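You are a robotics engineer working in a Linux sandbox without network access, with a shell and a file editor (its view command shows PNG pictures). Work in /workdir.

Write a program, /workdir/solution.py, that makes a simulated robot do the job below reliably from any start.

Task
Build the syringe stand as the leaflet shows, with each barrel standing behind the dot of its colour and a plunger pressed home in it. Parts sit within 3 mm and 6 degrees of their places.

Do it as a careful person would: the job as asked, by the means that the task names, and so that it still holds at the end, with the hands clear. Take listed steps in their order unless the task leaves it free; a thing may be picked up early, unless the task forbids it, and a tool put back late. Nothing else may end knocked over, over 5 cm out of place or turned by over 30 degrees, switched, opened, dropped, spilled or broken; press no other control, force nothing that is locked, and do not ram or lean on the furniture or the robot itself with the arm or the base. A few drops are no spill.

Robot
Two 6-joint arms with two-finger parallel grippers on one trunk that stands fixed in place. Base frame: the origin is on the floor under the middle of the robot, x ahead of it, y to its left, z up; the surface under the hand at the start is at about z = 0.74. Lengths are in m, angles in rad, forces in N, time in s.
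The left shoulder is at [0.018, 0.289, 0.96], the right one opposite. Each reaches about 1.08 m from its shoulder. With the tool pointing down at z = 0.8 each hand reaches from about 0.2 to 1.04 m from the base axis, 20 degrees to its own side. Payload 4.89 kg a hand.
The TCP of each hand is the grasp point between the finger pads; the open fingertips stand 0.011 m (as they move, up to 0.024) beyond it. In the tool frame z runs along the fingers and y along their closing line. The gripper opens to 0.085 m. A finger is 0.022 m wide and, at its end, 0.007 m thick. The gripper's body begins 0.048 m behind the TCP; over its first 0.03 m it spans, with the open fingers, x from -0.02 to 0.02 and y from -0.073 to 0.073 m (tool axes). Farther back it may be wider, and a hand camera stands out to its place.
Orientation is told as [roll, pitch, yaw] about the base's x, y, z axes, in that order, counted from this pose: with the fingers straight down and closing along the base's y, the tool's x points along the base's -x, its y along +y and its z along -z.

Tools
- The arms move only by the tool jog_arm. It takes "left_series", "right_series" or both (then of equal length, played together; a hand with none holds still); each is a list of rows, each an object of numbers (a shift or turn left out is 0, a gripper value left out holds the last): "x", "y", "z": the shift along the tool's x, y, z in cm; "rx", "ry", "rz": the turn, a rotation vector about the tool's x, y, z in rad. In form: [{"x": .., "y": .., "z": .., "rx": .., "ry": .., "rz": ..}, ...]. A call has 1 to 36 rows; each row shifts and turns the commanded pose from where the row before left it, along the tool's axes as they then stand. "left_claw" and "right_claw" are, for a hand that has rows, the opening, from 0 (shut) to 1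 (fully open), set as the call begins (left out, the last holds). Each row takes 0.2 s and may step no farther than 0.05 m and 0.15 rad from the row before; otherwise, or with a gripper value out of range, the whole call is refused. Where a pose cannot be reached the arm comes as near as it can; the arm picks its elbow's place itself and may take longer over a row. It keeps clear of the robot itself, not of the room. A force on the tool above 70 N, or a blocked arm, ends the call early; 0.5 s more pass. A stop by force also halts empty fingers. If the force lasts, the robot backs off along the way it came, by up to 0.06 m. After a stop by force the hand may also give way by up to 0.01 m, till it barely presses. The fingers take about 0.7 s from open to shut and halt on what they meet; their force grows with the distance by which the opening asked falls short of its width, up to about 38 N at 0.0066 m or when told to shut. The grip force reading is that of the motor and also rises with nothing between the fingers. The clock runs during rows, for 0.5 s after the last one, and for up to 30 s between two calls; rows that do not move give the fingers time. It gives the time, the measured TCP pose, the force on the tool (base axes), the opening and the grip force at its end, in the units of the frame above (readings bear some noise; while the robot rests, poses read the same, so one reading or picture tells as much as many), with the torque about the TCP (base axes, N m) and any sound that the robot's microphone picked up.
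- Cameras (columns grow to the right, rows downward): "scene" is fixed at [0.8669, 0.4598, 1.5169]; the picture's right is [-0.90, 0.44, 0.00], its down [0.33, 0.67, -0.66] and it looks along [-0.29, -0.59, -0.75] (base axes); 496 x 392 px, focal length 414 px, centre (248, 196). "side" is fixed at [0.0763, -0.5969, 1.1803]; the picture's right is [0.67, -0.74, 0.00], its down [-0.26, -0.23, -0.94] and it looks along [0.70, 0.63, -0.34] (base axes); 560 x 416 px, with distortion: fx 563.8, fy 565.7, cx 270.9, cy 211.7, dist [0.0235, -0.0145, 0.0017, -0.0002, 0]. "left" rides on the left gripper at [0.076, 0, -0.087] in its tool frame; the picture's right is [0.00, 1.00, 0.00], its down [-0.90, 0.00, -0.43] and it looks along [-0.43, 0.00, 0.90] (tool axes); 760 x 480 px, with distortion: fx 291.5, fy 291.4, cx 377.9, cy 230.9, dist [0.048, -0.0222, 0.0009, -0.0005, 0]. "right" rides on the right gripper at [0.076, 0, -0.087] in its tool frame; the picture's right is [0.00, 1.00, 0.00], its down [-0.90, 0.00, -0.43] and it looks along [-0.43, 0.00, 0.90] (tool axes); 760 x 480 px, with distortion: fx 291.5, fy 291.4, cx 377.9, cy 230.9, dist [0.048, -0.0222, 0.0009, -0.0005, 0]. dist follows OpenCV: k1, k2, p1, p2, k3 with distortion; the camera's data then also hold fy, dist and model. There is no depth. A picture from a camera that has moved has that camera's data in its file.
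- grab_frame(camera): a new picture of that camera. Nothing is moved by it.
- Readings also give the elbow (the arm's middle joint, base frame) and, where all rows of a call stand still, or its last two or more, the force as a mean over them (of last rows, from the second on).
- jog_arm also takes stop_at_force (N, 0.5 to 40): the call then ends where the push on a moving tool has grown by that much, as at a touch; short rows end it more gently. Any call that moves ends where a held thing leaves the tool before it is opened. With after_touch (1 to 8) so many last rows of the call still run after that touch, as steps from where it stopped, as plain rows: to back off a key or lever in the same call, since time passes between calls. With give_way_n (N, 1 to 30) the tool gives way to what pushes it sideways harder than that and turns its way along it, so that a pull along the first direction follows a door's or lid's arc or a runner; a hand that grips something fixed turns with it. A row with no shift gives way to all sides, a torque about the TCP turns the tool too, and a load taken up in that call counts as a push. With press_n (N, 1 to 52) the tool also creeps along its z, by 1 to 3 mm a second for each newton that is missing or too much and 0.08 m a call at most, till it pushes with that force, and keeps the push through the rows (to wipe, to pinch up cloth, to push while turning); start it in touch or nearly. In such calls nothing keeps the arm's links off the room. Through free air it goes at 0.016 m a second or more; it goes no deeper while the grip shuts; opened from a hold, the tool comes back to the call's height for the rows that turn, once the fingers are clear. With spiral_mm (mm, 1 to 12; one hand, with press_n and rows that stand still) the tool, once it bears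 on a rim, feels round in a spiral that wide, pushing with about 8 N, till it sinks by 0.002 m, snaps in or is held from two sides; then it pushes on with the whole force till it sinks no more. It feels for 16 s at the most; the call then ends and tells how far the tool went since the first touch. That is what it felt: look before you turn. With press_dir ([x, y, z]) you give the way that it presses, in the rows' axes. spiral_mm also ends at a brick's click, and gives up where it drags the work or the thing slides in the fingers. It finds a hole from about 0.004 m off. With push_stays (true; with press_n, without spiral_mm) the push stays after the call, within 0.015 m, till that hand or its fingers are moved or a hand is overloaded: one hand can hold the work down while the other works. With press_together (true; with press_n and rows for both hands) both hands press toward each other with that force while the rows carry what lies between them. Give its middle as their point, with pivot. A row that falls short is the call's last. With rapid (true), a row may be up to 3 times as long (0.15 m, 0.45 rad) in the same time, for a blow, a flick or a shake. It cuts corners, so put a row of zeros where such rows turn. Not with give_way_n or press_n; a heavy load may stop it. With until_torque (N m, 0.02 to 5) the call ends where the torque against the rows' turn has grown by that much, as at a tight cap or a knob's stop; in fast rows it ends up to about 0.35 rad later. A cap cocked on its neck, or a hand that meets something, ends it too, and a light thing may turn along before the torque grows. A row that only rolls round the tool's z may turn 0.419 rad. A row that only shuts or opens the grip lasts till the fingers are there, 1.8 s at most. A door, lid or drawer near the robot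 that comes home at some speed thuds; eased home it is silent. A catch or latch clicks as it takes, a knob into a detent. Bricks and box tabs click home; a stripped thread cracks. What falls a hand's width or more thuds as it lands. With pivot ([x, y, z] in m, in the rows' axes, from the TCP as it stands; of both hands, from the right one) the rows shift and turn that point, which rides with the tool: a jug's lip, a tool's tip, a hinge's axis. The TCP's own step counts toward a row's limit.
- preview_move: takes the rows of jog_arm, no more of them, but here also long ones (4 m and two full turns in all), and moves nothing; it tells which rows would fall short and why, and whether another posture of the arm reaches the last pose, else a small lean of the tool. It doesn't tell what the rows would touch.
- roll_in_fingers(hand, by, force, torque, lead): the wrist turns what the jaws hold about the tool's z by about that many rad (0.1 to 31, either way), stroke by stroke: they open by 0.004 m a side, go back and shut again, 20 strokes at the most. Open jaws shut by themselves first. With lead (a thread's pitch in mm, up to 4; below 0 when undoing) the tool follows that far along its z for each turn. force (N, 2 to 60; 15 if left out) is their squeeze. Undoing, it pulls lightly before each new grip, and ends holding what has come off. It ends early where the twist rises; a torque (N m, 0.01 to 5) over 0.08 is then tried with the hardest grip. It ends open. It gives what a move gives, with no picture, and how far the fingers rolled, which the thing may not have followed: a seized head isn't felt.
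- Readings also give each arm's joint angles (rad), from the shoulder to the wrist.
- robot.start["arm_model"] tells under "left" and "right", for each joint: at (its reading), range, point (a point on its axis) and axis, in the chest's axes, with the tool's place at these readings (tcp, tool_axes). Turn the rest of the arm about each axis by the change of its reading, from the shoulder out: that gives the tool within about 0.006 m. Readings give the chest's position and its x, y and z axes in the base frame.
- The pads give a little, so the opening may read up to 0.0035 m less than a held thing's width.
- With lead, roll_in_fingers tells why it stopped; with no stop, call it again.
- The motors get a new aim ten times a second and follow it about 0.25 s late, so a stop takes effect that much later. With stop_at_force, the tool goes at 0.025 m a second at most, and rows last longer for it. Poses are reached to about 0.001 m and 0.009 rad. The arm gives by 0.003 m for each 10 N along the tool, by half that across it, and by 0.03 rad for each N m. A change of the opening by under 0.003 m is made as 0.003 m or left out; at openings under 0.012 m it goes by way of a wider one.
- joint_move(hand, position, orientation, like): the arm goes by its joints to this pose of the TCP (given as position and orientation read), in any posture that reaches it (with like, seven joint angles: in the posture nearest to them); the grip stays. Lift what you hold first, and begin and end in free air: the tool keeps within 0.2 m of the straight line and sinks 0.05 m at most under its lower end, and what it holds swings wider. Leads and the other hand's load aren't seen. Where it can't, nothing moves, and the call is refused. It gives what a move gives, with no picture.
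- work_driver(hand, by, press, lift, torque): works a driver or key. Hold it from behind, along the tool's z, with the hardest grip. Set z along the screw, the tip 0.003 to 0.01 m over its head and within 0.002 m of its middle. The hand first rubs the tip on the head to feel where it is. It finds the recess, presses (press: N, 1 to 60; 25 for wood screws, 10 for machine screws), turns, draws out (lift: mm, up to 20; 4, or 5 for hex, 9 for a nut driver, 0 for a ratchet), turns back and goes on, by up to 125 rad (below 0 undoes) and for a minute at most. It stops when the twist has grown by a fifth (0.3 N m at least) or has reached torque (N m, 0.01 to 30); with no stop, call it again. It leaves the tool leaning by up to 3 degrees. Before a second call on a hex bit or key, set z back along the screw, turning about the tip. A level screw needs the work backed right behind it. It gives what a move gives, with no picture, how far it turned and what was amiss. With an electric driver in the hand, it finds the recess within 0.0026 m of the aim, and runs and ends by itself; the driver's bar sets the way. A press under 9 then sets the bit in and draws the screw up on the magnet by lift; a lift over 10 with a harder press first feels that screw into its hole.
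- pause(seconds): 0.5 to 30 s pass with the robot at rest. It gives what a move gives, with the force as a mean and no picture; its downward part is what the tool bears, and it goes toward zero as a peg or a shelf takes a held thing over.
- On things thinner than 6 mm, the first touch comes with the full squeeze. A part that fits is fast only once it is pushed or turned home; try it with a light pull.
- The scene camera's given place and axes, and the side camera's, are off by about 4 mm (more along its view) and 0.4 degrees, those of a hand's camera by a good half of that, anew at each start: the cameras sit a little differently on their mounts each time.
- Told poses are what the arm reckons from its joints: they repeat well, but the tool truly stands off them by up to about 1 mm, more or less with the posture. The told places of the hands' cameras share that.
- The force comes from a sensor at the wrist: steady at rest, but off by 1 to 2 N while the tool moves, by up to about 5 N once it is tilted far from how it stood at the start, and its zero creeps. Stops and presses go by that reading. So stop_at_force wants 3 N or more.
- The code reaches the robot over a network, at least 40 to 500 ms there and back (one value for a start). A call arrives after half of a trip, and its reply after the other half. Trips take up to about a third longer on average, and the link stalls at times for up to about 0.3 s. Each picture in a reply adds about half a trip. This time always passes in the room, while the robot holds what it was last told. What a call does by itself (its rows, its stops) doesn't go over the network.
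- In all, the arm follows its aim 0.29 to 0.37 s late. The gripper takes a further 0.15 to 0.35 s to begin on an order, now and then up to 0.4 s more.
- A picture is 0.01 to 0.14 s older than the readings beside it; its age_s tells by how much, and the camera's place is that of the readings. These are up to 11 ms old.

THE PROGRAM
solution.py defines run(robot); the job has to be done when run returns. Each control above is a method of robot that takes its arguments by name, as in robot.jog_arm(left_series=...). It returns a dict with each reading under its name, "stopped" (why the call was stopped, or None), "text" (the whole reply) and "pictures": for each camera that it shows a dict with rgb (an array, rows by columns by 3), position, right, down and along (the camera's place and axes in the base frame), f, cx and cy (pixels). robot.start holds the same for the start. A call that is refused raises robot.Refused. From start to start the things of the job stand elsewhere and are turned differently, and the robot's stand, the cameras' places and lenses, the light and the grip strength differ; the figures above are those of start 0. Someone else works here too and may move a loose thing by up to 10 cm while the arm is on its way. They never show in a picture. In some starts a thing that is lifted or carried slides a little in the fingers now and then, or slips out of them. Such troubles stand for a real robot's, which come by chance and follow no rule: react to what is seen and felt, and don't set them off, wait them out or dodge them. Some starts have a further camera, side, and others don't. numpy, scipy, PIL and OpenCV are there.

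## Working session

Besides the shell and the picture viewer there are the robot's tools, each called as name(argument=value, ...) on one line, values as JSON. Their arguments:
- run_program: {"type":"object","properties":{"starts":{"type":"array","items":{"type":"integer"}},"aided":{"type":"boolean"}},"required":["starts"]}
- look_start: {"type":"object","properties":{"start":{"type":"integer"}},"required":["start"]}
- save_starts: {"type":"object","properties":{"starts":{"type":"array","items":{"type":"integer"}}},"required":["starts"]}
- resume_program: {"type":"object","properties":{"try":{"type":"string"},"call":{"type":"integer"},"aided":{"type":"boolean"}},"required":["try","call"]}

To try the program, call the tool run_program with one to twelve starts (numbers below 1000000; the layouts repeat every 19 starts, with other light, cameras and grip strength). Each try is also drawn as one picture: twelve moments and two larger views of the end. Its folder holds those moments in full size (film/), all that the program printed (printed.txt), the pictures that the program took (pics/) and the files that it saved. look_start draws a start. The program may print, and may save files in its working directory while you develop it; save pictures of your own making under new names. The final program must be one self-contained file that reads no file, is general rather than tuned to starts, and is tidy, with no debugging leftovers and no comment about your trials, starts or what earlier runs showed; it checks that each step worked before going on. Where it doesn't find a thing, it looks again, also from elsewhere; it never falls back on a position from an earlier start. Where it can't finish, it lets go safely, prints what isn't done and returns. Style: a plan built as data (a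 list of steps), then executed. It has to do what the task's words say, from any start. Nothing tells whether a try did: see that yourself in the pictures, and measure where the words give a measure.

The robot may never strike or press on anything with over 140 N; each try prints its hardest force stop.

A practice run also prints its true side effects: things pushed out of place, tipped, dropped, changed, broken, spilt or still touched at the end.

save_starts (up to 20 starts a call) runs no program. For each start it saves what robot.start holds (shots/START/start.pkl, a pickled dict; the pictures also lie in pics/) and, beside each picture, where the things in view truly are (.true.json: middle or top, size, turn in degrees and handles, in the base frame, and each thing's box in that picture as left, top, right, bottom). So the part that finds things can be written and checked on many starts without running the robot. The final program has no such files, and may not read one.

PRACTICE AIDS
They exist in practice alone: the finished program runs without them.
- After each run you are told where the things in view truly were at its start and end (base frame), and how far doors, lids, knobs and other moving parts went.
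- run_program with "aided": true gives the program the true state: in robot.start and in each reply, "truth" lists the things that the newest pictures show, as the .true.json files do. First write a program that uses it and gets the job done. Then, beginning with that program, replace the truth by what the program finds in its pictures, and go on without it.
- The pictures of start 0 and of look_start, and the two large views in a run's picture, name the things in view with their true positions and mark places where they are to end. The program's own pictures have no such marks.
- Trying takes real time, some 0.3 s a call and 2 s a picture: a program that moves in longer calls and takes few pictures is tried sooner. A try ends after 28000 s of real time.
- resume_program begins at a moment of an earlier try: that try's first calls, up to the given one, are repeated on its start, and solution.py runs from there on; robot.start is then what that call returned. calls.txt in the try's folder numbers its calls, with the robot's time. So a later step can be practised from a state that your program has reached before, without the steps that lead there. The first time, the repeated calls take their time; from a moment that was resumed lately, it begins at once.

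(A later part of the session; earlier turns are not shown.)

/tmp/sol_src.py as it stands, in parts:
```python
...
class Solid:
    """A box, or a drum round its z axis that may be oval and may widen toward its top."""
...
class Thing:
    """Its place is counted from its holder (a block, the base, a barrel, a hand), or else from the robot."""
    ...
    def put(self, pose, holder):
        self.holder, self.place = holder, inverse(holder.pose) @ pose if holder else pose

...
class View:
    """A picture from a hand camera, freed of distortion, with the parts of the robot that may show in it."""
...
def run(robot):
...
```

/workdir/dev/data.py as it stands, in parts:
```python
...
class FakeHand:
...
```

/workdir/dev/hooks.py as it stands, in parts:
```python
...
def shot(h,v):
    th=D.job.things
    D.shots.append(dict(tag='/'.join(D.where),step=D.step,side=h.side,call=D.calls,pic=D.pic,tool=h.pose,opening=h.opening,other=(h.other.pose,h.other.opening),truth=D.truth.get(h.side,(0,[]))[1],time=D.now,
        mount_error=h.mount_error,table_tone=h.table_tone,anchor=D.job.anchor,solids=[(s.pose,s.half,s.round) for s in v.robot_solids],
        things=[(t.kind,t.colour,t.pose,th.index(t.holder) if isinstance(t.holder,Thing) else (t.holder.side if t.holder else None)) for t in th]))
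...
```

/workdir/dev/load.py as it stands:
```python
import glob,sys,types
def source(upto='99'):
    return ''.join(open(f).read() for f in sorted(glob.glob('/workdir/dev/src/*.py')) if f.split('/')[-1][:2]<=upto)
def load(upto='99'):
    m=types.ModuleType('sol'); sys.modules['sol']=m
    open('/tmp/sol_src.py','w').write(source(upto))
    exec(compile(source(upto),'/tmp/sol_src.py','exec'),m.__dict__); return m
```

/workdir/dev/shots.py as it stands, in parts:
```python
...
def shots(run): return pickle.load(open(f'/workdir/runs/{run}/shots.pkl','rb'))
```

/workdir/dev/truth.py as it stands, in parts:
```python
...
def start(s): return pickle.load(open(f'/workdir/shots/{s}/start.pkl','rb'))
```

```bash
cd /workdir && cat dev/src/60* dev/src/70*
```

```text
# ---------------------------------------------------------------------------------------------------- moving a hand

class Setback(Exception):
    """Something did not go as planned; the work is taken up again from what is then seen."""


class Hand:
    """One arm with its gripper and camera. The rows of a call count from the commanded pose, so that is tracked."""

    def __init__(self, robot, side, readings):
        self.robot, self.side, self.readings = robot, side, readings
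        self.sign = 1 if side == "left" else -1
        self.arm = Arm(robot.start["arm_model"][side], np.array(robot.start["chest position"]))
        self.pose = self.aim = self.told_pose()
        self.mount = inverse(self.pose) @ camera_pose(robot.start["pictures"][side])
        self.mount_error = np.eye(4)
        self.other = self.load = self.table_tone = None
        self.sounds = []

    def told_pose(self):
        return tool_pose(self.readings[self.side + "_position"], self.readings[self.side + "_orientation"])

    @property
    def opening(self):
        return self.readings[self.side + "_opening"]

    @property
    def load_solids(self):
        return placed_solids(self.load.kind, self.load.place) if self.load else []

    def rods(self, pose):
        """The whole arm at this tool pose as (start, end, radius), for the other hand to keep away from."""
        return self.arm.posture(pose)[1] + [(pose[:3, 3], backed(pose, self.arm.tool)[:3, 3], 0.07)]

    def solids(self, pose):
        """What the other hand's camera may see of this arm."""
        neck = [(backed(pose, 0.095)[:3, 3], backed(pose, self.arm.tool + 0.05)[:3, 3], 0.045),
                (*carry(pose, [(0.03, 0, -0.115), (0.1, 0, -0.095)]), 0.02)]
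        return gripper_solids(pose, self.opening) + [rod_solid(*rod) for rod in neck + self.arm.posture(pose)[1]]

    def look(self):
        picture = self.robot.grab_frame(camera=self.side)["pictures"][self.side]
        self.pose = camera_pose(picture) @ inverse(self.mount)
        view = View(picture, self, gripper_solids(self.pose, self.opening) + self.other.solids(self.other.pose))
        if self.table_tone is None:
            self.table_tone = table_tone(view)
        return view

    def follow(self, poses, opening=None, **options):
        """Plays one row for each pose; tells why the motion was stopped, if it was."""
        if opening is not None:
            options[self.side + "_claw"] = float(np.clip(opening / FULL_OPENING, 0, 1))
        for first in range(0, len(poses), 36):
            way = [self.aim] + poses[first:first + 36]
            steps = [inverse(a) @ b for a, b in zip(way, way[1:])]
            rows = [dict(zip(("x", "y", "z", "rx", "ry", "rz"),
                             [*map(float, step[:3, 3] * 100), *map(float, Rotation.from_matrix(step[:3, :3]).as_rotvec())]))
                    for step in steps]
            reply = self.robot.jog_arm(**{self.side + "_series": rows}, **options)
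            self.readings.update(reply)
            self.sounds.append(str(reply.get("heard")))
            self.pose, self.aim = self.told_pose(), way[-1]
            if reply["stopped"]:
                self.aim = nearest_on_way(way, self.pose)
                return reply["stopped"]
        return None

    def move(self, *goals, last=-UP, step=0.04):
        """Goes through free air. The arm lands most exactly after short rows, so the way ends in such along `last`."""
        way = [self.aim]
        for goal in (*goals[:-1], shifted(goals[-1], -0.006 * last)):
            way += between(way[-1], goal, step, 0.14) + [goal]
        stopped = self.follow(way[1:-1] + between(way[-1], goals[-1], 0.003, 0.14) + [goals[-1]])
        missed = apart(self.pose, self.aim) > 0.006 or turn_between(self.pose, self.aim) > 0.03
        self.aim = frame(self.pose[:3, 3], (self.pose if turn_between(self.pose, self.aim) > 0.012 else self.aim)[:3, :3])
        if stopped or missed:
            raise Setback(f"the {self.side} hand did not get where it should: {stopped or 'it fell short'}")

    def feel(self, *goals, force, step=0.004):
        """Goes on until the push has grown by the force; tells whether it has."""
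        return bool(self.follow(along([self.aim, *goals], step, 0.05), stop_at_force=force))

    def feel_round(self, force):
        """Presses what it holds downward and circles until it sinks into its hole."""
        self.follow([self.aim] * 3, press_n=force, spiral_mm=5, press_dir=[float(k) for k in -self.aim[2, :3]])
        self.aim = self.pose

    def jaws(self, opening):
        """Sets the opening and waits until the fingers are at rest."""
        self.follow([self.aim] * 4, opening)
        for _ in range(3):
            if abs(self.opening - opening) < 0.003 or self.readings[self.side + "_gripper_force"] > 12:
                break
            self.follow([self.aim] * 2, opening)


def nearest_on_way(way, pose):
    """After a stop the commanded pose lies on the way, as far along as the tool got."""
    nearest = min([way[0]] + along(way, 0.0005, 0.01), key=lambda p: apart(p, pose) + 0.05 * turn_between(p, pose))
    return nearest if apart(nearest, pose) < 0.003 and turn_between(nearest, pose) < 0.03 else pose


# ---------------------------------------------------------------------------------------------------- finding one's way

PARTS = ("post", "rail", "barrel", "plunger")
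FOUND = 0.25                        # the least merit of a thing that is truly there
# Poses of the left hand, which the right one mirrors: position, tilt, heading.
PARKED = (((0.38, 0.36, 1.06), 0, 0), ((0.66, 0.42, 1.1), 0, -10), ((0.24, 0.42, 1.06), -10, 20))
OVERVIEWS = ((((0.46, 0.24, 1.13), 22, -8), ((0.62, 0.20, 1.13), 20, -25)),
             (((0.42, 0.38, 1.15), 28, -20), ((0.70, 0.30, 1.17), 10, -55)))
CALIBRATION = ((10, -10), (0, -70), (0, 60), (40, -25), (25, 20))


def mirrored(hand, position, tilt, heading):
    return tool_pose(np.multiply(position, (1, hand.sign, 1)), (0, -tilt * DEG, hand.sign * heading * DEG))


def kit():
    """The things to be found, in groups: one that stands on the table, and what it bears."""
    groups = [[Thing(kind, np.eye(4))] for kind in ("base", "block", "block", "rest", "leaflet")]
    for block in groups[1:3]:
        block += [Thing(kind, level(*place), block[0]) for kind, *place in BLOCK_SLOTS]
    groups[3].append(Thing("rail", level(0, 0, REST_HEIGHT), groups[3][0]))
    return groups


class Workplace:
    """The two hands, what is known of the things, and the ways to move among them and to look at them."""

    def __init__(self, robot):
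        readings = dict(robot.start)
        self.hands = left, right = [Hand(robot, side, readings) for side in ("left", "right")]
        left.other, right.other = right, left
        self.things, self.base, self.holes = [], None, {}
        self.sides, self.anchor = (-0.65, 0.65), np.eye(4)

    def all(self, *kinds):
        return [thing for thing in self.things if thing.kind in kinds]

    def group(self, thing):
        return [thing] + [other for other in self.things if other is not thing and other.rides_on(thing)]

    def room(self, *without, rods=()):
        return Room([thing for thing in self.things if thing not in without], self.sides, rods)

    # ------------------------------------------------------------------------------------------------ getting about

    def lifted_clear(self, hand, pose, extra=0.0):
        low = lowest(pose, hand_solids(round(hand.opening, 3)) + hand.load_solids)
        return raised(pose, max(0, CLEAR_HEIGHT + extra - low))

    def route(self, hand, goal, other_at):
        """The corners of a free way to the goal, if there is one. Longer ways lead over the tops of the parts."""
        room = self.room(hand.load, rods=hand.other.rods(other_at))

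        def gap(pose):
            spare, links = hand.arm.posture(pose)
            return min(room.gap(pose, hand.opening, hand.load_solids), room.arm_gap(pose, links)) if spare > 0.003 else -1

        def over(pose, extra, back):
            inward = (hand.arm.shoulder - pose[:3, 3]) * (1, 1, 0)
            return shifted(self.lifted_clear(hand, pose, extra), back * inward / np.linalg.norm(inward))

        ways = [[goal]] if apart(hand.aim, goal) < 0.03 else []
        ways += [[over(hand.aim, extra, back * (k & 1)), over(goal, extra, back * (k >> 1)), goal]
                 for extra in (0, 0.05, 0.14) for back, k in ((0, 0), (0.04, 1), (0.04, 2), (0.04, 3), (0.12, 3))]
        ways += [[way[0], shifted(between(*way[:2], apart(*way[:2]) / 2 + 1e-4, 9)[0], (0, hand.sign * out, 0)), *way[1:]]
                 for out in (0.06, 0.14) for way in ways[-15::5]]
        first, last, best = gap(hand.aim), gap(goal), (-0.003, None)
        for way in ways if last > 0 else ():
            worst = np.inf
            for pose in along([hand.aim] + way, 0.012, 0.1):
                needed = min(0.012, first + apart(pose, hand.aim) / 8, last + apart(pose, goal) / 8)
                worst = min(worst, gap(pose) - needed)
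                if worst < best[0]:
                    break
            if worst > -0.0005:
                return way
            best = max(best, (worst, way), key=lambda entry: entry[0])
        return best[1]

    def travel(self, hand, goal, last=-UP):
        """Takes the hand to the goal; an idle hand that is in the way goes aside first."""
        other, way = hand.other, self.route(hand, goal, hand.other.aim)
        for place in (mirrored(other, *pose) for pose in PARKED if not other.load):
            if way is None and (aside := self.route(other, place, hand.aim)) and (way := self.route(hand, goal, place)):
                other.move(*aside)
        if way is None:
            raise Setback(f"there is no free way for the {hand.side} hand")
        hand.move(*way, last=last)

    def park(self, hand):
        self.travel(hand, mirrored(hand, *PARKED[0]))

    def stand_off(self, hand, tool, point):
        """Takes the hand, turned like the tool pose, to where it is clear of the parts and its camera sees the point."""
        if hand.other.aim[2, 3] < 1.0 and not hand.other.load:
            self.park(hand.other)
        pose, (_, pitch, heading) = self.lifted_clear(hand, tool, 0.007), tool_angles(tool)
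        ahead, eye = np.array([np.cos(heading), np.sin(heading), 0]), (pose @ hand.mount)[:3, 3]
        back = np.clip((eye[2] - point[2]) * np.tan(min(7 * DEG - pitch, 70 * DEG)) - (point - eye) @ ahead, 0, 0.1)
        room, inward = self.room(hand.load), (hand.arm.shoulder - point) * (1, 1, 0)
        for inset, share, lift in itertools.product((0, 0.03, 0.06, 0.1, 0.15, 0.2), (1, 0.5, 0), (0, 0.06, 0.12)):
            goal = shifted(pose, inset * inward - share * back * ahead + lift * UP)
            gap, reach = room.margins(hand.arm, [(goal, max(hand.opening, 0.05))], hand.load_solids)
            if gap > 0.01 and reach > 0.015:
                return self.travel(hand, goal)
        raise Setback(f"the {hand.side} hand has no place to look from")

    # ------------------------------------------------------------------------------------------------ looking round

    def overview(self, poses):
        views = []
        for pose, hand in itertools.product(poses, self.hands):
            if not hand.load:
                self.travel(hand, mirrored(hand, *pose))
                views.append(hand.look())
        return views

    def survey(self):
        """Finds all things and reads their colours."""
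        views = []
        for hand in self.hands:
            hand.move(raised(hand.aim, max(0, 1.08 - hand.aim[2, 3])), last=UP)
        for poses in OVERVIEWS:
            self.things, missing = [], []
            views += self.overview(poses)
            area = table_top(views)
            self.sides = GROUND[area > 0, 1].min() - 0.08, GROUND[area > 0, 1].max() + 0.08
            for group in kit():
                found = search(views, group, self.things, area) > FOUND
                (self.things if found else missing).extend(group)
            if not missing:
                break
        if any(thing.kind != "leaflet" for thing in missing):
            raise Setback(f"the {missing[0].name} was not found")
        self.base, barrels = self.things[0], self.all("barrel")
        colours, _ = best_match(np.array([[shows(views, barrel, self.things, c) for c in COLOURS] for barrel in barrels]))
        for barrel, colour in zip(barrels, colours):
            barrel.colour = colour
        close = [view for hand in self.hands for view in self.calibrate(hand)]
        colours, agreement = best_match(dot_colours(close, self.base, self.things))
        if agreement < 0.3:
            raise Setback("the dots on the base could not be read")
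        self.holes = dict(zip(colours, BARREL_HOLES))
        for thing in self.all("block", "rest", "leaflet"):
            fit(views, self.group(thing), self.things, thing.pose, on_table(4, 1))

    def calibrate(self, hand):
        """Finds how the camera sits on the hand, from pictures of the base taken from several sides."""
        views, middle = [], carry(self.base.pose, SLAB * UP)
        for tilt, heading in CALIBRATION:
            self.stand_off(hand, mirrored(hand, middle * (1, hand.sign, 1), tilt, heading), middle)
            views.append(hand.look())
        hand.mount_error = np.eye(4)
        fit(views, [self.base], self.things, self.base.pose, on_table(6, 2))
        fit(views, [self.base], self.things, self.base.pose, on_table(3, 1), calibrate=True)
        if min(fit([view], [self.base], self.things, self.base.pose, on_table(0.3, 0.1) / 3) for view in views) < 0.35:
            hand.mount_error = np.eye(4)
            raise Setback("the base did not stay where it was")
        return views

    def track(self, views, thing, spread):
        """Measures anew where a thing stands."""
        place, group = thing.place, [thing] if thing is self.base else self.group(thing)
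        merit = fit(views, group, self.things, thing.pose, spread) * shows(views, thing, self.things)
        if merit < FOUND:
            thing.place = place
            raise Setback(f"the {thing.name} is not where it was")

    # ------------------------------------------------------------------------------------------------ two views

    def watch(self, hand, tool, seat):
        """Takes the idle hand to where its camera sees the seat from the side while this hand works there."""
        watcher, point = hand.other, np.r_[seat[:2, 3], TABLE + 0.11]
        room = self.room(hand.load, rods=[rod for pose in (hand.aim, tool, raised(tool, 0.09), self.lifted_clear(hand, tool))
                                          for rod in hand.rods(pose)])
        in_way = [solid for thing in self.things if thing is not hand.load for solid in thing.solids]
        in_way += hand.solids(raised(tool, 0.06))
        sights = [carry(seat, grid([0], [0], spaced(0.04, 0.16, 0.01))), carry(self.base.pose, patches("base") + 0.002 * UP)]

        def cost(pose, least=0.02):
            eye, gaze = (pose @ watcher.mount)[:3, 3], backed(pose, -0.1)[:3, 3] - pose[:3, 3]
            gap, reach = room.margins(watcher.arm, [(pose, FULL_OPENING)])
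            if gap < least or reach < least or turn_between(pose, watching(watcher, point, point - eye)) > 9 * DEG:
                return np.inf
            hidden = sum(np.mean(first_hit(eye, points - eye, in_way) < 1) for points in sights)
            return 1.5 * np.cos(np.arctan2(gaze[1], gaze[0]) - tool_angles(tool)[2]) ** 2 + hidden + 4 * np.linalg.norm(point - eye)

        options = [watching(watcher, point, distance * tool_pose((0, 0, 0), (0, -slant * DEG, heading * DEG))[:3, 2])
                   for distance in (0.33, 0.39, 0.47) for slant in (50, 38) for heading in range(-150, 151, 15)]
        staying = cost(watcher.aim) - 0.3
        for price, pose in sorted(((cost(pose), pose) for pose in options), key=lambda option: option[0]):
            if price >= staying:
                break
            if way := self.route(watcher, pose, hand.aim):
                watcher.move(*way)
                break
        if np.isinf(cost(watcher.aim, 0.015)):
            raise Setback(f"the {watcher.side} hand has no place to watch from")
        if watcher.opening < 0.07:
            watcher.jaws(FULL_OPENING)

    def first_views(self, hand):
        """The hand measures the base. The arms disagree a little, so the watcher's picture is anchored on that."""
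        own, side = hand.look(), hand.other.look()
        self.track([own], self.base, on_table(4, 1.5))
        measured = self.base.place
        try:
            self.track([side], self.base, on_table(2.5, 0.4) + (0, 0, 0.001, 0.1 * DEG, 0.1 * DEG, 0))
            self.anchor = side.correction = measured @ inverse(self.base.place)
        finally:
            self.base.place = measured
        return [own, side]

    def views(self, hand):
        """New pictures from both hands, the watcher's anchored as before."""
        own, side = hand.look(), hand.other.look()
        side.correction = self.anchor
        self.track([own, side], self.base, on_table(1.5, 0.5))
        return [own, side]

    def measure_load(self, hand, views):
        """Measures how the part lies between the fingers; it may have slid there or swung round the grip."""
        part, held, found = hand.load, hand.load.pose, []
        if hand.opening < 0.7 * GRIP_WIDTH[part.kind]:
            raise Setback(f"the {part.name} has slipped out")
        across, axis = hand.pose[:3, 1], held[:3, 2]
        pivot = frame(backed(hand.pose, -0.012)[:3, 3],
                      Rotation.align_vectors([axis, across], [UP, (0, 1, 0)], (10, 1))[0].as_matrix())
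        spread = np.array([0.002, 0.0005, 0.003, 0.7 * DEG, 3 * DEG, (0.5 if part.kind == "rail" else 1.5) * DEG])
        for swings in ((0, -7, 7), [k * side for k in range(15, 91, 8) for side in (-1, 1)]):
            for swing in swings:
                part.put(pivot @ nudge([0, 0, 0, 0, swing * DEG, 0]) @ inverse(pivot) @ held, hand)
                fit(views, [part], self.things, pivot, spread * (2, 1, 2, 1, 1, 1))
                merit = fit(views, [part], self.things, pivot, spread / 2) * shows(views, part, self.things)
                found.append((merit * (1.1 if swing == 0 else 1), part.place))
            merit, part.place = max(found, key=lambda entry: entry[0])
            if merit > 1.5 * FOUND:
                break
        if merit < FOUND:
            part.put(held, hand)
            raise Setback(f"the {part.name} cannot be made out in the hand")


def watching(hand, point, sight):
    """The tool pose at which the hand's camera sees the point along the line of sight, well clear of the fingers."""
    tool = tool_pose((0, 0, 0), (0, 10 * DEG - np.arctan2(np.hypot(*sight[:2]), -sight[2]), np.arctan2(sight[1], sight[0])))
    return shifted(tool, point - sight - (tool @ hand.mount)[:3, 3])
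```

```bash
cd /workdir && cat dev/src/80* dev/src/90* dev/hooks.py dev/data.py dev/build.sh
```

```text
# ---------------------------------------------------------------------------------------------------- the skills

IN_PLACE, SQUARE = 0.003, 3.5 * DEG
PRESS_POINT = (0.010, 0, 0.0235)    # the edge of the shut fingertips, in the tool frame
SETTLED = np.array([0.001, 0.001, 0.003, 1.5 * DEG, 1.5 * DEG, 0])      # how a part may sit once it is let go


@dataclass(eq=False)
class Step:
    """Something to do with a part whose seat lies so far along the base."""
    action: str
    part: Thing
    hole: float
    done: bool = False
    setbacks: int = 0

    def __str__(self):
        return f"{self.action.replace('_', ' ')} the {self.part.name}"


class Builder(Workplace):
    """What the hands can do with the parts. Each action checks its result and raises Setback if that is amiss."""

    def __init__(self, robot):
        super().__init__(robot)
        self.chance = np.random.default_rng(0)

    def seat(self, step):
        return self.base.pose @ level(step.hole, HOLE_ROW, SEATED[step.part.kind])

    def mate(self, step):
        """The part that this one goes into: the rail for a barrel, a barrel for a plunger."""
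        kind = {"barrel": "rail", "plunger": "barrel"}.get(step.part.kind)
        return min(self.all(kind), key=lambda thing: apart(thing.pose, self.seat(step)), default=None)

    def mouth(self, step):
        """The seat, shifted by the play that the rail or the barrel has taken."""
        seat, mate = self.seat(step), self.mate(step)
        if mate is None:
            return seat
        if mate.kind == "barrel":
            offset = carry(mate.pose, LENGTH["barrel"] * UP) - seat[:3, 3]
        else:
            offset = min(carry(mate.pose, grid(BARREL_HOLES, [0], [0])) - seat[:3, 3], key=np.linalg.norm) / 2
        return shifted(seat, offset * (1, 1, 0))

    def misfit(self, step):
        """How far the part's middle is from its place, and how far the part leans."""
        middle = LENGTH[step.part.kind] / 2 * UP
        return np.linalg.norm(carry(step.part.pose, middle) - carry(self.seat(step), middle)), lean_of(step.part.pose)

    def skew(self, part):
        return wrap(yaw_of(part.pose) - yaw_of(self.base.pose), np.pi)

    def measure_seated(self, views, part):
        """Measures a part that stands in the base; tells whether it is there at all."""
        spread = SETTLED * (0.3 if part.kind == "rail" else 1, 1, 1, 1, 0.3 if part.kind == "rail" else 1, 1)
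        spread[5] = {"barrel": 7 * DEG, "rail": 0.5 * DEG}.get(part.kind, 0)
        pivot = part.pose @ frame(LENGTH[part.kind] / 2 * UP)
        return fit(views, [part], self.things, pivot, spread) * shows(views, part, self.things) > FOUND

    # ------------------------------------------------------------------------------------------------ building in

    def build_in(self, step):
        part = step.part
        if part.holder not in self.hands:
            _, hand, grip = choose_grip(self.hands, self.room(part), part, self.seat(step),
                                        whim=lambda: self.chance.uniform(0, 0.4 * step.setbacks))
            if hand is None:
                raise Setback(f"no grip on the {part.name} has room")
            self.fetch(hand, part, grip)
        hand = part.holder
        self.bring(hand, step)
        for attempt in range(4):
            self.line_up(hand, step)
            if self.insert(hand, step, attempt):
                return self.let_go(hand, step)
            hand.move(raised(hand.aim, self.seat(step)[2, 3] + ENTRY[part.kind] + HOVER - part.pose[2, 3]), last=UP, step=0.015)
            self.measure_load(hand, self.views(hand))
        raise Setback(f"the {part.name} does not go in")

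    def fetch(self, hand, part, grip):
        kind, stand = part.kind, part.holder if part.holder and part.holder.kind == "block" else part
        self.stand_off(hand, part.pose @ grip, np.r_[part.pose[:2, 3], TABLE + SLAB])
        hand.jaws(GRIP_WIDTH[kind] + JAW_PLAY[kind])
        views = [hand.look()]
        self.track(views, stand, on_table(4, 1.5))
        self.travel(hand, backed(part.pose @ grip, APPROACH), last=(part.pose @ grip)[:3, 2])
        views.append(hand.look())
        self.track(views[1:], stand, on_table(1, 0.3))
        if stand is not part:
            self.track(views, part, np.array([0.0003, 0.0003, 0.0003, 2 * DEG, 2 * DEG, 0]))
        tool = part.pose @ grip
        if hand.feel(backed(tool, APPROACH - 0.005), tool, force=5) and apart(hand.pose, tool) > 0.003:
            hand.move(backed(tool, APPROACH), last=-tool[:3, 2], step=0.01)
            raise Setback(f"the fingers met something on their way to the {part.name}")
        hand.jaws(0)
        if abs(hand.opening - GRIP_WIDTH[kind]) > 0.004:
            hand.jaws(GRIP_WIDTH[kind] + JAW_PLAY[kind])
            hand.move(backed(tool, APPROACH), last=-tool[:3, 2], step=0.01)
            raise Setback(f"the fingers did not close on the {part.name}")
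        out = part.pose[:3, 2] if part.holder else UP
        part.put(part.pose, hand)
        hand.load = part
        hand.move(shifted(hand.aim, (DRAW_OUT[kind] + 0.01) * out), last=out, step=0.015)

    def seated_tool(self, hand, step):
        """The tool pose at which the part, held as it is, would sit in its place."""
        grip, mouth = inverse(hand.load.place), self.mouth(step)
        cost, turn = placing_risk(hand.arm, self.room(hand.load), hand.load.kind, mouth, grip)
        if np.isinf(cost):
            raise Setback(f"the {hand.load.name} cannot be built in as it is held")
        return mouth @ level(0, 0, 0, turn) @ grip

    def bring(self, hand, step):
        tool = self.seated_tool(hand, step)
        self.stand_off(hand, tool, np.r_[self.seat(step)[:2, 3], TABLE + SLAB])
        self.watch(hand, tool, self.seat(step))
        views = self.first_views(hand)
        if self.mate(step) and not self.measure_seated(views, self.mate(step)):
            raise Setback(f"the {self.mate(step).name} is not in its place")
        self.measure_load(hand, views)

    def line_up(self, hand, step):
        """Holds the part upright just over its place, as both cameras see it."""
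        part = hand.load
        for attempt in range(4):
            hover = raised(self.seated_tool(hand, step), ENTRY[part.kind] + HOVER)
            if attempt and apart(hover, hand.pose) < 0.003 and turn_between(hover, hand.pose) < 0.6 * (1 + attempt) * DEG:
                return
            watching_from = hand.other.aim
            self.travel(hand, hover)
            if hand.other.aim is not watching_from:
                raise Setback("the watching hand had to make way")
            self.measure_load(hand, self.views(hand))

    def insert(self, hand, step, attempt):
        """Lowers the part into its place; tells whether it went in far enough to be let go."""
        part, mouth = hand.load, self.mouth(step)
        height = mouth[2, 3] + release_height(part.kind, inverse(part.place))
        aside = (mouth[:3, 3] - carry(part.pose, 0.029 * (part.kind == "barrel") * UP)) * (1, 1, 0)
        down = part.pose[2, 3] - height + 0.003 * (part.kind in ("post", "rail"))
        hand.feel(shifted(hand.aim, aside - 0.003 * UP), shifted(hand.aim, aside - down * UP), force=4, step=0.0025)
        if part.pose[2, 3] > height + 0.003 and (part.kind == "post" or attempt > 1):
            hand.feel_round(8 if part.kind == "post" else 4)
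        self.measure_load(hand, self.views(hand))
        return part.pose[2, 3] < height + (0.003 if part.kind in ("post", "rail") else 0.008)

    def let_go(self, hand, step):
        part = hand.load
        hand.jaws(GRIP_WIDTH[part.kind] + 0.7 * JAW_PLAY[part.kind])
        part.put(self.mouth(step) @ level(0, 0, 0, yaw_of(part.pose) - yaw_of(self.base.pose)), self.base)
        hand.load = None
        way = way_out(part.kind, hand.aim)
        hand.move(*way, last=-hand.aim[:3, 2], step=0.006)
        if not self.measure_seated(self.views(hand), part):
            raise Setback(f"the {part.name} is not in its place")
        distance, lean = self.misfit(step)
        if distance > IN_PLACE + 0.002 * (part.kind == "plunger") or lean > 4 * DEG:
            raise Setback(f"the {part.name} does not sit right")

    # ------------------------------------------------------------------------------------------------ finishing

    def square(self, step):
        """Turns a barrel so that its flange lies along the rail."""

    def press(self, step):
        """Presses a plunger home with the shut fingertips."""
        top, room = carry(step.part.pose, LENGTH["plunger"] * UP), self.room(step.part, self.mate(step))
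        options = []
        for hand, tilt, heading in itertools.product(self.hands, (30, 40, 20), range(-60, 61, 15)):
            tool = aimed(top, tilt * DEG, heading * DEG, 0) @ frame(np.negative(PRESS_POINT))
            cost = (abs(tilt - 30) / 30 + heading_cost(hand.arm, tool, "plunger") + 2 * abs(top[1] - hand.arm.shoulder[1])
                    + risk(*room.margins(hand.arm, [(tool, 0.0), (raised(tool, 0.03), 0.0)])))
            options.append((cost + self.chance.uniform(0, 0.4 * step.setbacks), hand, tool))
        _, hand, tool = min(options, key=lambda option: option[0])
        grip = inverse(step.part.pose) @ tool
        self.stand_off(hand, tool, np.r_[top[:2], TABLE + SLAB])
        self.track([hand.look()], self.base, on_table(4, 1.5))
        hand.jaws(0)
        tool = step.part.pose @ grip
        self.travel(hand, raised(tool, 0.012))
        hand.sounds.clear()
        hand.feel(raised(tool, 0.004), force=4)
        touched = hand.feel(raised(tool, -0.03), force=20, step=0.0015)
        reached = carry(hand.pose, PRESS_POINT)[2] - self.seat(step)[2, 3] - LENGTH["plunger"]
        hand.move(raised(hand.aim, 0.025), last=UP)
        if not ("snap" in "".join(hand.sounds) or touched and abs(reached) < 0.002 and step.setbacks):
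            raise Setback("the plunger did not snap home")
        step.part.put(shifted(step.part.pose, (self.seat(step)[2, 3] - step.part.pose[2, 3]) * UP), step.part.holder)

    def recover(self):
        raise RuntimeError("no recovery yet")

    def withdraw(self):
        for hand in self.hands:
            self.park(hand)


# ---------------------------------------------------------------------------------------------------- the plan

MOST_SETBACKS = 6                   # at any one step


def make_plan(builder):
    """The steps in the leaflet's order. Parts that stand in front in their block are taken first."""
    def right_to_left(holes):
        return sorted(holes, key=lambda x: carry(builder.base.pose, (x, 0, 0))[1])

    posts = sorted(builder.all("post"), key=lambda post: post.pose[1, 3])
    barrels = sorted(builder.all("barrel"), key=lambda barrel: barrel.place[1, 3])
    plungers = sorted(builder.all("plunger"), key=lambda plunger: (plunger.holder.pose[1, 3], plunger.place[1, 3]))
    holes = right_to_left(BARREL_HOLES)
    plungers = list(zip(plungers, (holes[1], holes[0], holes[2], holes[3])))
    return ([Step("build_in", post, hole) for post, hole in zip(posts, right_to_left(POST_HOLES))]
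            + [Step("build_in", rail, 0.0) for rail in builder.all("rail")]
            + [Step(action, barrel, builder.holes[barrel.colour]) for action in ("build_in", "square") for barrel in barrels]
            + [Step(action, plunger, hole) for action in ("build_in", "press") for plunger, hole in plungers])


def next_step(plan, hands):
    """The first open step. Among steps of its sort, one whose part is in a hand or that has failed less comes first."""
    waiting = [step for step in plan if not step.done and step.setbacks < MOST_SETBACKS]
    alike = [step for step in waiting if (step.action, step.part.kind) == (waiting[0].action, waiting[0].part.kind)]
    return min(alike, key=lambda step: (step.part.holder not in hands, step.setbacks // 2), default=None)


def run(robot):
    builder = Builder(robot)
    builder.survey()
    plan = make_plan(builder)
    while step := next_step(plan, builder.hands):
        try:
            getattr(builder, step.action)(step)
            step.done = True
        except Setback as setback:
            print(f"Setback while trying to {step}: {setback}.")
            step.setbacks += 1
            builder.recover()
    builder.withdraw()


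# ======================================================================== dev hooks
import pickle, time, traceback, functools
NAMES={'base':'syringe stand base','block':'drying block','rail':'stand rail','post':'stand post','barrel':'syringe barrel','plunger':'syringe plunger','rest':'rail rest'}
class D: shots=[]; truth={}; log=open('log.txt','w'); job=None; step=''; where=[]; now=0; calls=0; fits=[]; mute=0
def L(*a): print('%6.1f %3d'%(D.now,D.calls),*a,file=D.log,flush=True)
def mid(t): return carry(t.pose,(0,0,{'base':.018,'block':.018,'rest':.006}.get(t.kind,LENGTH.get(t.kind,0)/2)))
def true_of(t):
    m=[u for u in D.truth.get('now',[]) if u['name']==NAMES.get(t.kind)]
    return min(m,key=lambda u:np.linalg.norm(u['centre']-mid(t))) if m else None
def err(t):
    u=true_of(t)
    if u is None: return ''
    e=mid(t)-u['centre']; s='err %5.1f %5.1f %5.1f'%tuple(e*1e3)
    b=D.job.base
    if t.kind in PARTS and b is not None and true_of(b) is not None and np.linalg.norm(mid(t)-mid(b))<.3: s+=' rel %5.1f %5.1f %5.1f'%tuple((e-mid(b)+true_of(b)['centre'])*1e3)
    if t.kind in('base','block','rail','barrel'): s+=' dyaw %.1f'%(wrap(yaw_of(t.pose)-u['yaw']*DEG,np.pi)/DEG)
    if t.kind in PARTS: s+=' lean %.1f/%s'%(lean_of(t.pose)/DEG,u['tilt'])
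    return s
class Spy:
    def __init__(s,r): s.r=r; s.start=r.start; s.Refused=r.Refused
    def __getattr__(s,k):
        f=getattr(s.r,k)
        def g(**kw):
            rep=f(**kw); D.calls+=1; D.now=rep.get('time',D.now) or D.now
            if k=='grab_frame' and 'truth' in rep:
                D.truth[kw['camera']]=(D.calls,rep['truth'])
                D.truth['now']=list({(u['name'],tuple(u['centre'])):u for side in('left','right') if side in D.truth and D.truth[side][0]>=D.calls-1 for u in D.truth[side][1]}.values())
            if rep.get('stopped') or rep.get('heard'):
                side='left' if 'left_series' in kw else 'right'
                L('      *',str(rep.get('stopped'))[:70],rep.get('heard') or '',rep.get(side+'_force'),rep.get(side+'_position'))
            return rep
        return g
def wrapm(cls,name,after=None,before=None):
    f=getattr(cls,name)
    @functools.wraps(f)
    def g(self,*a,**k):
        if before: before(self,*a,**k)
        D.where.append(name)
        try:
            r=f(self,*a,**k)
        except Setback as e:
            if not getattr(e,'told',0): e.told=1; L('!!!!',name,e,'fits',np.round(D.fits[-3:],2))
            raise
        finally: D.where.pop()
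        if after: after(self,r,*a,**k)
        return r
    setattr(cls,name,g)
_fit=fit
def fit(*a,**k):
    q=_fit(*a,**k); D.fits.append(q); return q
_shows=shows
def shows(*a,**k):
    q=_shows(*a,**k); D.fits.append(q); return q
def qs(): return 'q %.2f c %.2f'%tuple(D.fits[-2:])
def shot(h,v):
    th=D.job.things
    D.shots.append(dict(tag='/'.join(D.where),step=D.step,side=h.side,call=D.calls,pic=D.pic,tool=h.pose,opening=h.opening,other=(h.other.pose,h.other.opening),truth=D.truth.get(h.side,(0,[]))[1],time=D.now,
        mount_error=h.mount_error,table_tone=h.table_tone,anchor=D.job.anchor,solids=[(s.pose,s.half,s.round) for s in v.robot_solids],
        things=[(t.kind,t.colour,t.pose,th.index(t.holder) if isinstance(t.holder,Thing) else (t.holder.side if t.holder else None)) for t in th]))
_vi=View.__init__
def vi(self,picture,*a): D.pic=picture; _vi(self,picture,*a)
View.__init__=vi
wrapm(Hand,'look',lambda h,v:shot(h,v))
def ang(p): return '%.3f %.3f %.3f'%tuple(p[:3,3])+' r%.0f t%.0f h%.0f'%tuple(tool_angles(p)/DEG*(1,-1,1))
wrapm(Workplace,'survey',lambda s,r:[L('  ',t.name,err(t)) for t in s.all('base','block','rest','leaflet')])
wrapm(Workplace,'calibrate',lambda s,r,h:L('  calib',h.side,np.round(D.fits[-7:],2),np.round(h.mount_error[:3,3]*1e3,1),err(s.base)))
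wrapm(Workplace,'track',lambda s,r,v,t,sp:L('    track',''.join(x.hand.side[0] for x in v),t.name,qs(),err(t)))
def ml(s,r,h,v):
    L('    load',len(D.fits)-D.n0,'q',np.round(np.array(D.fits[D.n0:]).reshape(-1,3)[:3,1:].ravel(),2),'moved %.1f %.1f'%(apart(D.p0,h.load.pose)*1e3,turn_between(D.p0,h.load.pose)/DEG),err(h.load),'op',h.opening)
def mlb(s,h,v): D.n0=len(D.fits); D.p0=h.load.pose
wrapm(Workplace,'measure_load',ml,mlb)
wrapm(Workplace,'watch',lambda s,r,h,*a:L('    watch',ang(h.other.aim)))
for n in('first_views','views','travel','stand_off','overview'): wrapm(Workplace,n)
wrapm(Builder,'measure_seated',lambda s,r,v,p:L('    seated',p.name,qs(),err(p),'skew %.1f'%(s.skew(p)/DEG)))
wrapm(Builder,'fetch',lambda s,r,h,p,g:L('  fetched op',h.opening),lambda s,h,p,g:L('  fetch',h.side,ang(p.pose@g),'ahead %.1f'%(1e3*np.linalg.norm(g[:2,3])/max(np.linalg.norm(g[:2,2]),1e-3))))
wrapm(Builder,'insert',lambda s,r,h,st,a:L('  insert',r,ang(h.pose),'height %.1f'%((st.part.pose[2,3]-s.seat(st)[2,3])*1e3)))
wrapm(Hand,'feel_round',None,lambda h,f:L('    spiral'))
def stepb(s,st): D.step=str(st); L('==',st,st.hole)
for n in ('build_in','square','press','inspect'):
    if hasattr(Builder,n): wrapm(Builder,n,None,stepb)
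for n in ('bring','line_up','let_go','recover','seek','lay_down','take_stock','put_aside'):
    if hasattr(Builder,n): wrapm(Builder,n,None,(lambda n:lambda s,*a,**k:L('  '+n))(n))
_init=Builder.__init__
def init(self,robot): D.job=self; _init(self,robot)
Builder.__init__=init
_run=run
def verdict(robot):
    T={}
    for c in('scene','left','right'):
        for u in robot.grab_frame(camera=c).get('truth',[]): T[u['name'],tuple(u['centre'])]=u
    T=list(T.values()); B=[u for u in T if u['name']==NAMES['base']]
    if not B: return
    b=level(*B[0]['centre'][:2],TABLE,B[0]['yaw']*DEG); out=[]; ok=True
    for kind,holes in(('post',POST_HOLES),('rail',(0,)),('barrel',BARREL_HOLES),('plunger',BARREL_HOLES)):
        for x in holes:
            c=carry(b,(x,HOLE_ROW,SEATED[kind]+LENGTH[kind]/2)); m=[u for u in T if u['name']==NAMES[kind]]
            if not m: out.append('?'); continue
            u=min(m,key=lambda u:np.linalg.norm(u['centre']-c)); d=np.linalg.norm(u['centre']-c)*1e3; y=wrap(u['yaw']*DEG-yaw_of(b),np.pi)/DEG if kind in('rail','barrel') else 0
            ok&=bool(d<3 and abs(y)<6 and min(u['tilt'],180-u['tilt'])<6); out.append('%s%.1f'%(kind[:2],d)+('/%.0f'%y if kind=='barrel' else ''))
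    print('VERDICT',ok,' '.join(out)); L('VERDICT',ok,' '.join(out))
def run(robot):
    robot=Spy(robot)
    try: _run(robot)
    except Exception as e:
        L(traceback.format_exc()); print('CRASH',D.step,repr(e)[:200])
    finally:
        for s in D.shots: s['pic']=dict(s['pic'])
        pickle.dump(D.shots,open('shots.pkl','wb')); verdict(robot); L('cpu %.0f'%time.process_time())
import sys,pickle,numpy as np,cv2; sys.path.insert(0,'/workdir/dev')
from load import load; from truth import truth,start; from shots import shots
import os
S=load(os.environ.get('UPTO','59')); globals().update({k:v for k,v in S.__dict__.items() if not k.startswith('__')})
class FakeHand:
    def __init__(s,st,side):
        s.side=side; s.pose=tool_pose(st[side+'_position'],st[side+'_orientation']); s.mount=inverse(s.pose)@camera_pose(st['pictures'][side]); s.mount_error=np.eye(4); s.opening=.0853; s.load=None
def world(s):
    T=truth(s%19); th=[]
    g=lambda n:[t for t in T if t['name']==n]
    b=g('syringe stand base')[0]; base=Thing('base',level(*b['centre'][:2],TABLE,b['yaw']*DEG))
    b=g('stand rail')[0]; rail=Thing('rail',level(*b['centre'][:2],TABLE+.012,b['yaw']*DEG)); th=[base,rail,Thing('rest',raised(rail.pose,-.012))]
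    for p in g('stand post'):
        yaw=p['yaw']*DEG; blk=Thing('block',level(*p['centre'][:2],TABLE,yaw)@frame((0,.052,0))); th.append(blk)
        cols=iter(('blue','yellow') if p['centre'][1]>0 else ('red','green'))
        for k,x,y,z,t in BLOCK_SLOTS: th.append(Thing(k,level(x,y,z,t),blk,next(cols) if k=='barrel' else ''))
    for b in g('syringe leaflet'): th.append(Thing('leaflet',level(*b['centre'][:2],TABLE,b['yaw']*DEG)@frame((0,-.0965,0))))
    return th
def start_views(s):
    st=start(s); H=[FakeHand(st,side) for side in('left','right')]; V=[View(st['pictures'][h.side],h,gripper_solids(h.pose,.0853)) for h in H]
    for v in V: v.hand.table_tone=table_tone(v)
    return V
def run_views(run):
    s=int(run.split('start')[1]); st=start(s if s<39 else s%19); H={side:FakeHand(st,side) for side in('left','right')}; out=[]
    for sh in shots(run):
        h=H[sh['side']]; h.opening=sh['opening']; v=View(sh['pic'],h,sh.get('solids') or gripper_solids(sh['tool'],sh['opening'])); v.shot=sh; out.append(v)
        if not hasattr(h,'table_tone'): h.table_tone=table_tone(v)
    return out,H
def shot_things(v):
    th=[Thing(k,p,None,c) for k,c,p,h in v.shot['things']]
    for t,(k,c,p,h) in zip(th,v.shot['things']):
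        if h=='hand': v.hand.pose=v.shot['tool']; t.put(p,v.hand)
    for t,(k,c,p,h) in zip(th,v.shot['things']):
        if h is not None and h!='hand': t.put(p,th[h])
    return th
def solids_of(things): return [s for t in things for s in placed_solids(t.kind,t.pose)]
def draw(v,group,scene,z=2,crop=True):
    im=cv2.resize(v.rgb.clip(0,255).astype(np.uint8),None,fx=z,fy=z,interpolation=cv2.INTER_CUBIC)
    off=np.arange(-2,2.1,.5); p,sl,ch,co=edge_samples(v,group,scene,off); f,c=nearest_edges(ch,co,off); px=v.project(p)
    for (x,y),ff,cc in zip(px,f,c):
        cv2.circle(im,(int(((x+.5)*z-.5)*16),int(((y+.5)*z-.5)*16)),12,(0,255,0) if abs(ff)<1 and cc>CLEAR_EDGE/2 else (255,255,0) if cc<=CLEAR_EDGE/2 else (255,0,0),-1,cv2.LINE_AA,4)
    if crop and len(px):
        a=(px.min(0)-12).clip(0).astype(int)*z; b=(px.max(0)+12).astype(int)*z; im=im[a[1]:b[1],a[0]:b[0]]
    return im
def sheet(ims,name='a',W=1600):
    rows=[[]]
    for im in ims:
        if sum(i.shape[1] for i in rows[-1])+im.shape[1]>W and rows[-1]: rows.append([])
        rows[-1].append(im[:,:W])
    out=[]
    for r in rows:
        h=max(i.shape[0] for i in r); x=np.hstack([np.pad(i,((0,h-i.shape[0]),(0,0),(0,0))) for i in r]); out.append(np.pad(x,((0,0),(0,W-x.shape[1]),(0,0))))
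    cv2.imwrite(f'/workdir/view/{name}.png',np.vstack(out)[...,::-1])
def LEVEL(mm,deg,z=.001): return np.array([mm/1e3,mm/1e3,z,0,0,deg*DEG])
def calibrated(run):
    V,H=run_views(run)
    for side in H:
        vs=[v for v in V if v.shot['tag']=='calib' and v.hand.side==side]; th=shot_things(vs[0]); b=th[0]; p0=b.pose
        q=fit(vs,[b],th,b.pose,LEVEL(3,1,.0007),calibrate=True); H[side].report=(q,np.round((b.pose-p0)[:3,3]*1e3,1),round((yaw_of(b.pose)-yaw_of(p0))/DEG,2))
    return V,H
def twist(P): return np.r_[P[:3,3]*1e3,Rotation.from_matrix(P[:3,:3]).as_rotvec()/DEG]
#!/bin/sh
# usage: build.sh [extra files]   (dev build with hooks);  build.sh final
cd /workdir
if [ "$1" = final ]; then cat dev/src/*.py > solution.py; else cat dev/src/*.py dev/hooks.py "$@" > solution.py; fi
python -m py_compile solution.py
```

```bash
cd /workdir && cat dev/load.py dev/shots.py dev/truth.py && cat >> dev/data.py <<'EOF'

# ---- new format (runs >= 015)
def new_views(run):
    s=int(run.split('start')[1]); st=start(s%19); out=[]
    for sh in shots(run):
        h=FakeHand(st,sh['side']); h.opening=sh['opening']; h.pose=sh['tool']; h.mount_error=sh['mount_error']; h.table_tone=sh['table_tone']
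        v=View(sh['pic'],h,[Solid(p,hf,r) for p,hf,r in sh['solids']]); v.shot=sh; out.append(v)
    return out
def new_things(v,hands):
    th=[Thing(k,p,None,c) for k,c,p,h in v.shot['things']]
    for t,(k,c,p,h) in zip(th,v.shot['things']):
        if isinstance(h,str): t.put(p,hands[h])
    for t,(k,c,p,h) in zip(th,v.shot['things']):
        if isinstance(h,int): t.put(p,th[h])
    return th
EOF
for r in 015_start0 015_start1 015_start12; do echo $r; grep -v '^ *File\|^ \{4,\}[a-z^~]* *$' runs/$r/log.txt | cut -c1-190 | sed -n 8,34p; done
```

```text
import glob,sys,types
def source(upto='99'):
    return ''.join(open(f).read() for f in sorted(glob.glob('/workdir/dev/src/*.py')) if f.split('/')[-1][:2]<=upto)
def load(upto='99'):
    m=types.ModuleType('sol'); sys.modules['sol']=m
    open('/tmp/sol_src.py','w').write(source(upto))
    exec(compile(source(upto),'/tmp/sol_src.py','exec'),m.__dict__); return m
import pickle,numpy as np,sys
sys.path.insert(0,'/workdir/dev')
def shots(run): return pickle.load(open(f'/workdir/runs/{run}/shots.pkl','rb'))
import json,glob,pickle,numpy as np
def truth(s):
    th={}
    for f in glob.glob(f'/workdir/shots/{s}/pics/*.true.json'):
        for t in json.load(open(f))['things']: th[(t['name'],tuple(t['centre']))]=t
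    return list(th.values())
def start(s): return pickle.load(open(f'/workdir/shots/{s}/start.pkl','rb'))
015_start0
 109.9  32 == build in the post 0.112
 109.9  32   fetch right 0.693 -0.340 0.809 r0 t30 h10 ahead 10.0
 120.9  35     track r block q 0.77 c 0.91 err   1.1   1.3  -1.0 dyaw 0.6
 124.5  37     track r block q 0.76 c 0.88 err   1.2   1.2  -1.4 dyaw 0.7
 124.5  37     track rr post q 0.96 c 0.94 err   1.0   1.6  -1.7 rel  -0.3   0.6  -0.2 lean 0.1/0
 133.2  40   fetched op 0.0175
 133.2  40   bring
 143.1  42     watch 0.784 -0.003 1.082 r0 t40 h-90
 143.1  44     track r base q 0.89 c 0.95 err   1.0   1.0  -1.1 dyaw 0.1
 143.1  44     track l base q 0.83 c 0.80 err   1.5   0.8  -0.2 dyaw 0.1
 143.1  44     load 69 q [0.61 0.53 0.44 0.56 0.45 0.54] moved 37.2 87.8 err  -5.1  -1.1  -2.7 rel  -6.1  -2.1  -1.7 lean 87.7/0 op 0.0175
 143.1  44   line_up
 143.1  44 !!!! line_up the post cannot be built in as it is held fits [0.41 0.42 0.46]
 143.1  44   recover
 143.1  44 Traceback (most recent call last):
    getattr(builder, step.action)(step)
    r=f(self,*a,**k)
    self.line_up(hand, step)
    r=f(self,*a,**k)
    hover = raised(self.seated_tool(hand, step), ENTRY[part.kind] + HOVER)
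    raise Setback(f"the {hand.load.name} cannot be built in as it is held")
<run_path>.Setback: the post cannot be built in as it is held

During handling of the above exception, another exception occurred:

Traceback (most recent call last):
015_start1
  96.3  31 == build in the post 0.112
  96.3  31   fetch right 0.732 -0.175 0.808 r-0 t30 h14 ahead 10.0
 106.4  34     track r block q 0.61 c 0.87 err  -0.4  -1.3  -0.6 dyaw 0.6
 109.5  36     track r block q 0.50 c 0.87 err  -0.6  -1.1  -0.2 dyaw 0.6
 109.5  36     track rr post q 0.95 c 0.94 err  -1.3  -1.3  -0.5 rel  -0.4   0.3  -0.3 lean 1.0/0
 116.8  39   fetched op 0.018
 116.8  39   bring
 126.1  41     watch 0.860 0.151 1.085 r0 t40 h-90
 126.1  43     track r base q 0.86 c 0.95 err  -1.0  -1.6  -0.5 dyaw 0.1
 126.1  43     track l base q 0.84 c 0.88 err  -0.9   0.5  -0.2 dyaw 0.0
 126.1  43     load 69 q [0.65 0.44 0.56 0.45 0.66 0.42] moved 25.2 52.4 err  -1.7  -0.6  -6.7 rel  -0.8   1.0  -6.2 lean 52.3/1 op 0.018
 126.1  43   line_up
 135.2  46     track rl base q 0.89 c 0.91 err  -0.9  -1.7  -0.6 dyaw 0.1
 135.2  46     load 9 q [0.63 0.95 0.5  0.95 0.67 0.92] moved 9.6 5.2 err  -3.3   8.3   2.2 rel  -2.4  10.0   2.8 lean 5.2/53 op 0.018
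 137.9  49     track rl base q 0.87 c 0.88 err  -1.1  -1.6  -0.4 dyaw 0.1
 137.9  49     load 9 q [0.64 0.89 0.54 0.88 0.69 0.85] moved 4.9 2.1 err  -3.9   8.6   6.0 rel  -2.8  10.2   6.4 lean 2.3/49 op 0.018
 137.9  49 !!!! line_up the post cannot be built in as it is held fits [0.68 0.69 0.85]
 137.9  49   recover
 137.9  49 Traceback (most recent call last):
    getattr(builder, step.action)(step)
    r=f(self,*a,**k)
    self.line_up(hand, step)
    r=f(self,*a,**k)
    hover = raised(self.seated_tool(hand, step), ENTRY[part.kind] + HOVER)
    raise Setback(f"the {hand.load.name} cannot be built in as it is held")
<run_path>.Setback: the post cannot be built in as it is held

015_start12
  94.8  31 == build in the post 0.112
  94.8  31   fetch right 0.815 -0.250 0.809 r-0 t30 h-2 ahead 10.0
 105.0  34     track r block q 0.72 c 0.91 err   0.7  -1.2   0.0 dyaw 0.3
 107.9  36     track r block q 0.67 c 0.84 err   0.8  -1.2   0.1 dyaw 0.4
 107.9  36     track rr post q 0.96 c 0.75 err   0.3  -0.7  -0.2 rel  -0.6   0.7  -0.5 lean 1.3/0
 115.2  39   fetched op 0.018
 115.2  39   bring
 124.2  41     watch 0.897 0.087 1.084 r0 t40 h-75
 124.2  43     track r base q 0.87 c 0.97 err   0.7  -1.3   0.6 dyaw -0.2
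 124.2  43     track l base q 0.77 c 0.91 err  -0.5  -0.2  -0.2 dyaw -0.1
 124.2  43     load 69 q [0.72 0.47 0.7  0.47 0.73 0.47] moved 1.8 1.0 err   1.7  -1.6  -0.5 rel   0.9  -0.3  -1.1 lean 1.1/1 op 0.018
 124.2  43   line_up
 130.7  46     track rl base q 0.88 c 0.93 err   0.7  -1.4   0.6 dyaw -0.2
 130.7  46     load 69 q [0.73 0.3  0.77 0.31 0.81 0.3 ] moved 13.1 42.8 err  -6.2  -2.7  -6.6 rel  -7.0  -1.4  -7.2 lean 42.8/2 op 0.018
 141.9  49     track rl base q 0.49 c 0.95 err   0.8  -1.9  -0.1 dyaw 0.0
 141.9  49     load 9 q [0.52 0.83 0.5  0.95 0.56 0.71] moved 10.9 5.5 err   6.2   8.0 -10.1 rel   5.4   9.9  -9.9 lean 5.5/45 op 0.018
 144.7  52     track rl base q 0.58 c 0.95 err   1.0  -1.7  -0.2 dyaw 0.0
 144.7  52     load 9 q [0.49 0.84 0.52 0.86 0.41 0.94] moved 12.2 2.9 err   4.0   7.9   3.1 rel   3.0   9.7   3.3 lean 2.9/50 op 0.018
 147.6  55     track rl base q 0.50 c 0.95 err   0.7  -1.6  -0.3 dyaw 0.1
 147.6  55     load 9 q [0.53 0.78 0.43 0.83 0.56 0.75] moved 4.0 5.5 err   6.7   7.2   4.9 rel   5.9   8.8   5.2 lean 5.4/48 op 0.018
 150.7  56       * stopped in row 9 (right hand): the force on the tool changed by as muc  [1.1, -1.0, 1.5] [0.9345, -0.1094, 0.8124]
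 150.7  56     spiral
 168.1  59     track rl base q 0.36 c 0.94 err   1.2  -2.5  -0.5 dyaw 0.2
 168.1  59     load 9 q [0.64 0.86 0.55 0.76 0.59 0.79] moved 7.3 0.2 err   7.2   9.6  -1.1 rel   6.0  12.0  -0.7 lean 6.8/55 op 0.018
 168.1  59   insert True 0.939 -0.113 0.808 r-0 t-18 h-113 height -2.2
 168.1  59   let_go
 174.4  63     track rl base q 0.38 c 0.96 err   1.3  -2.2  -0.4 dyaw 0.2
```

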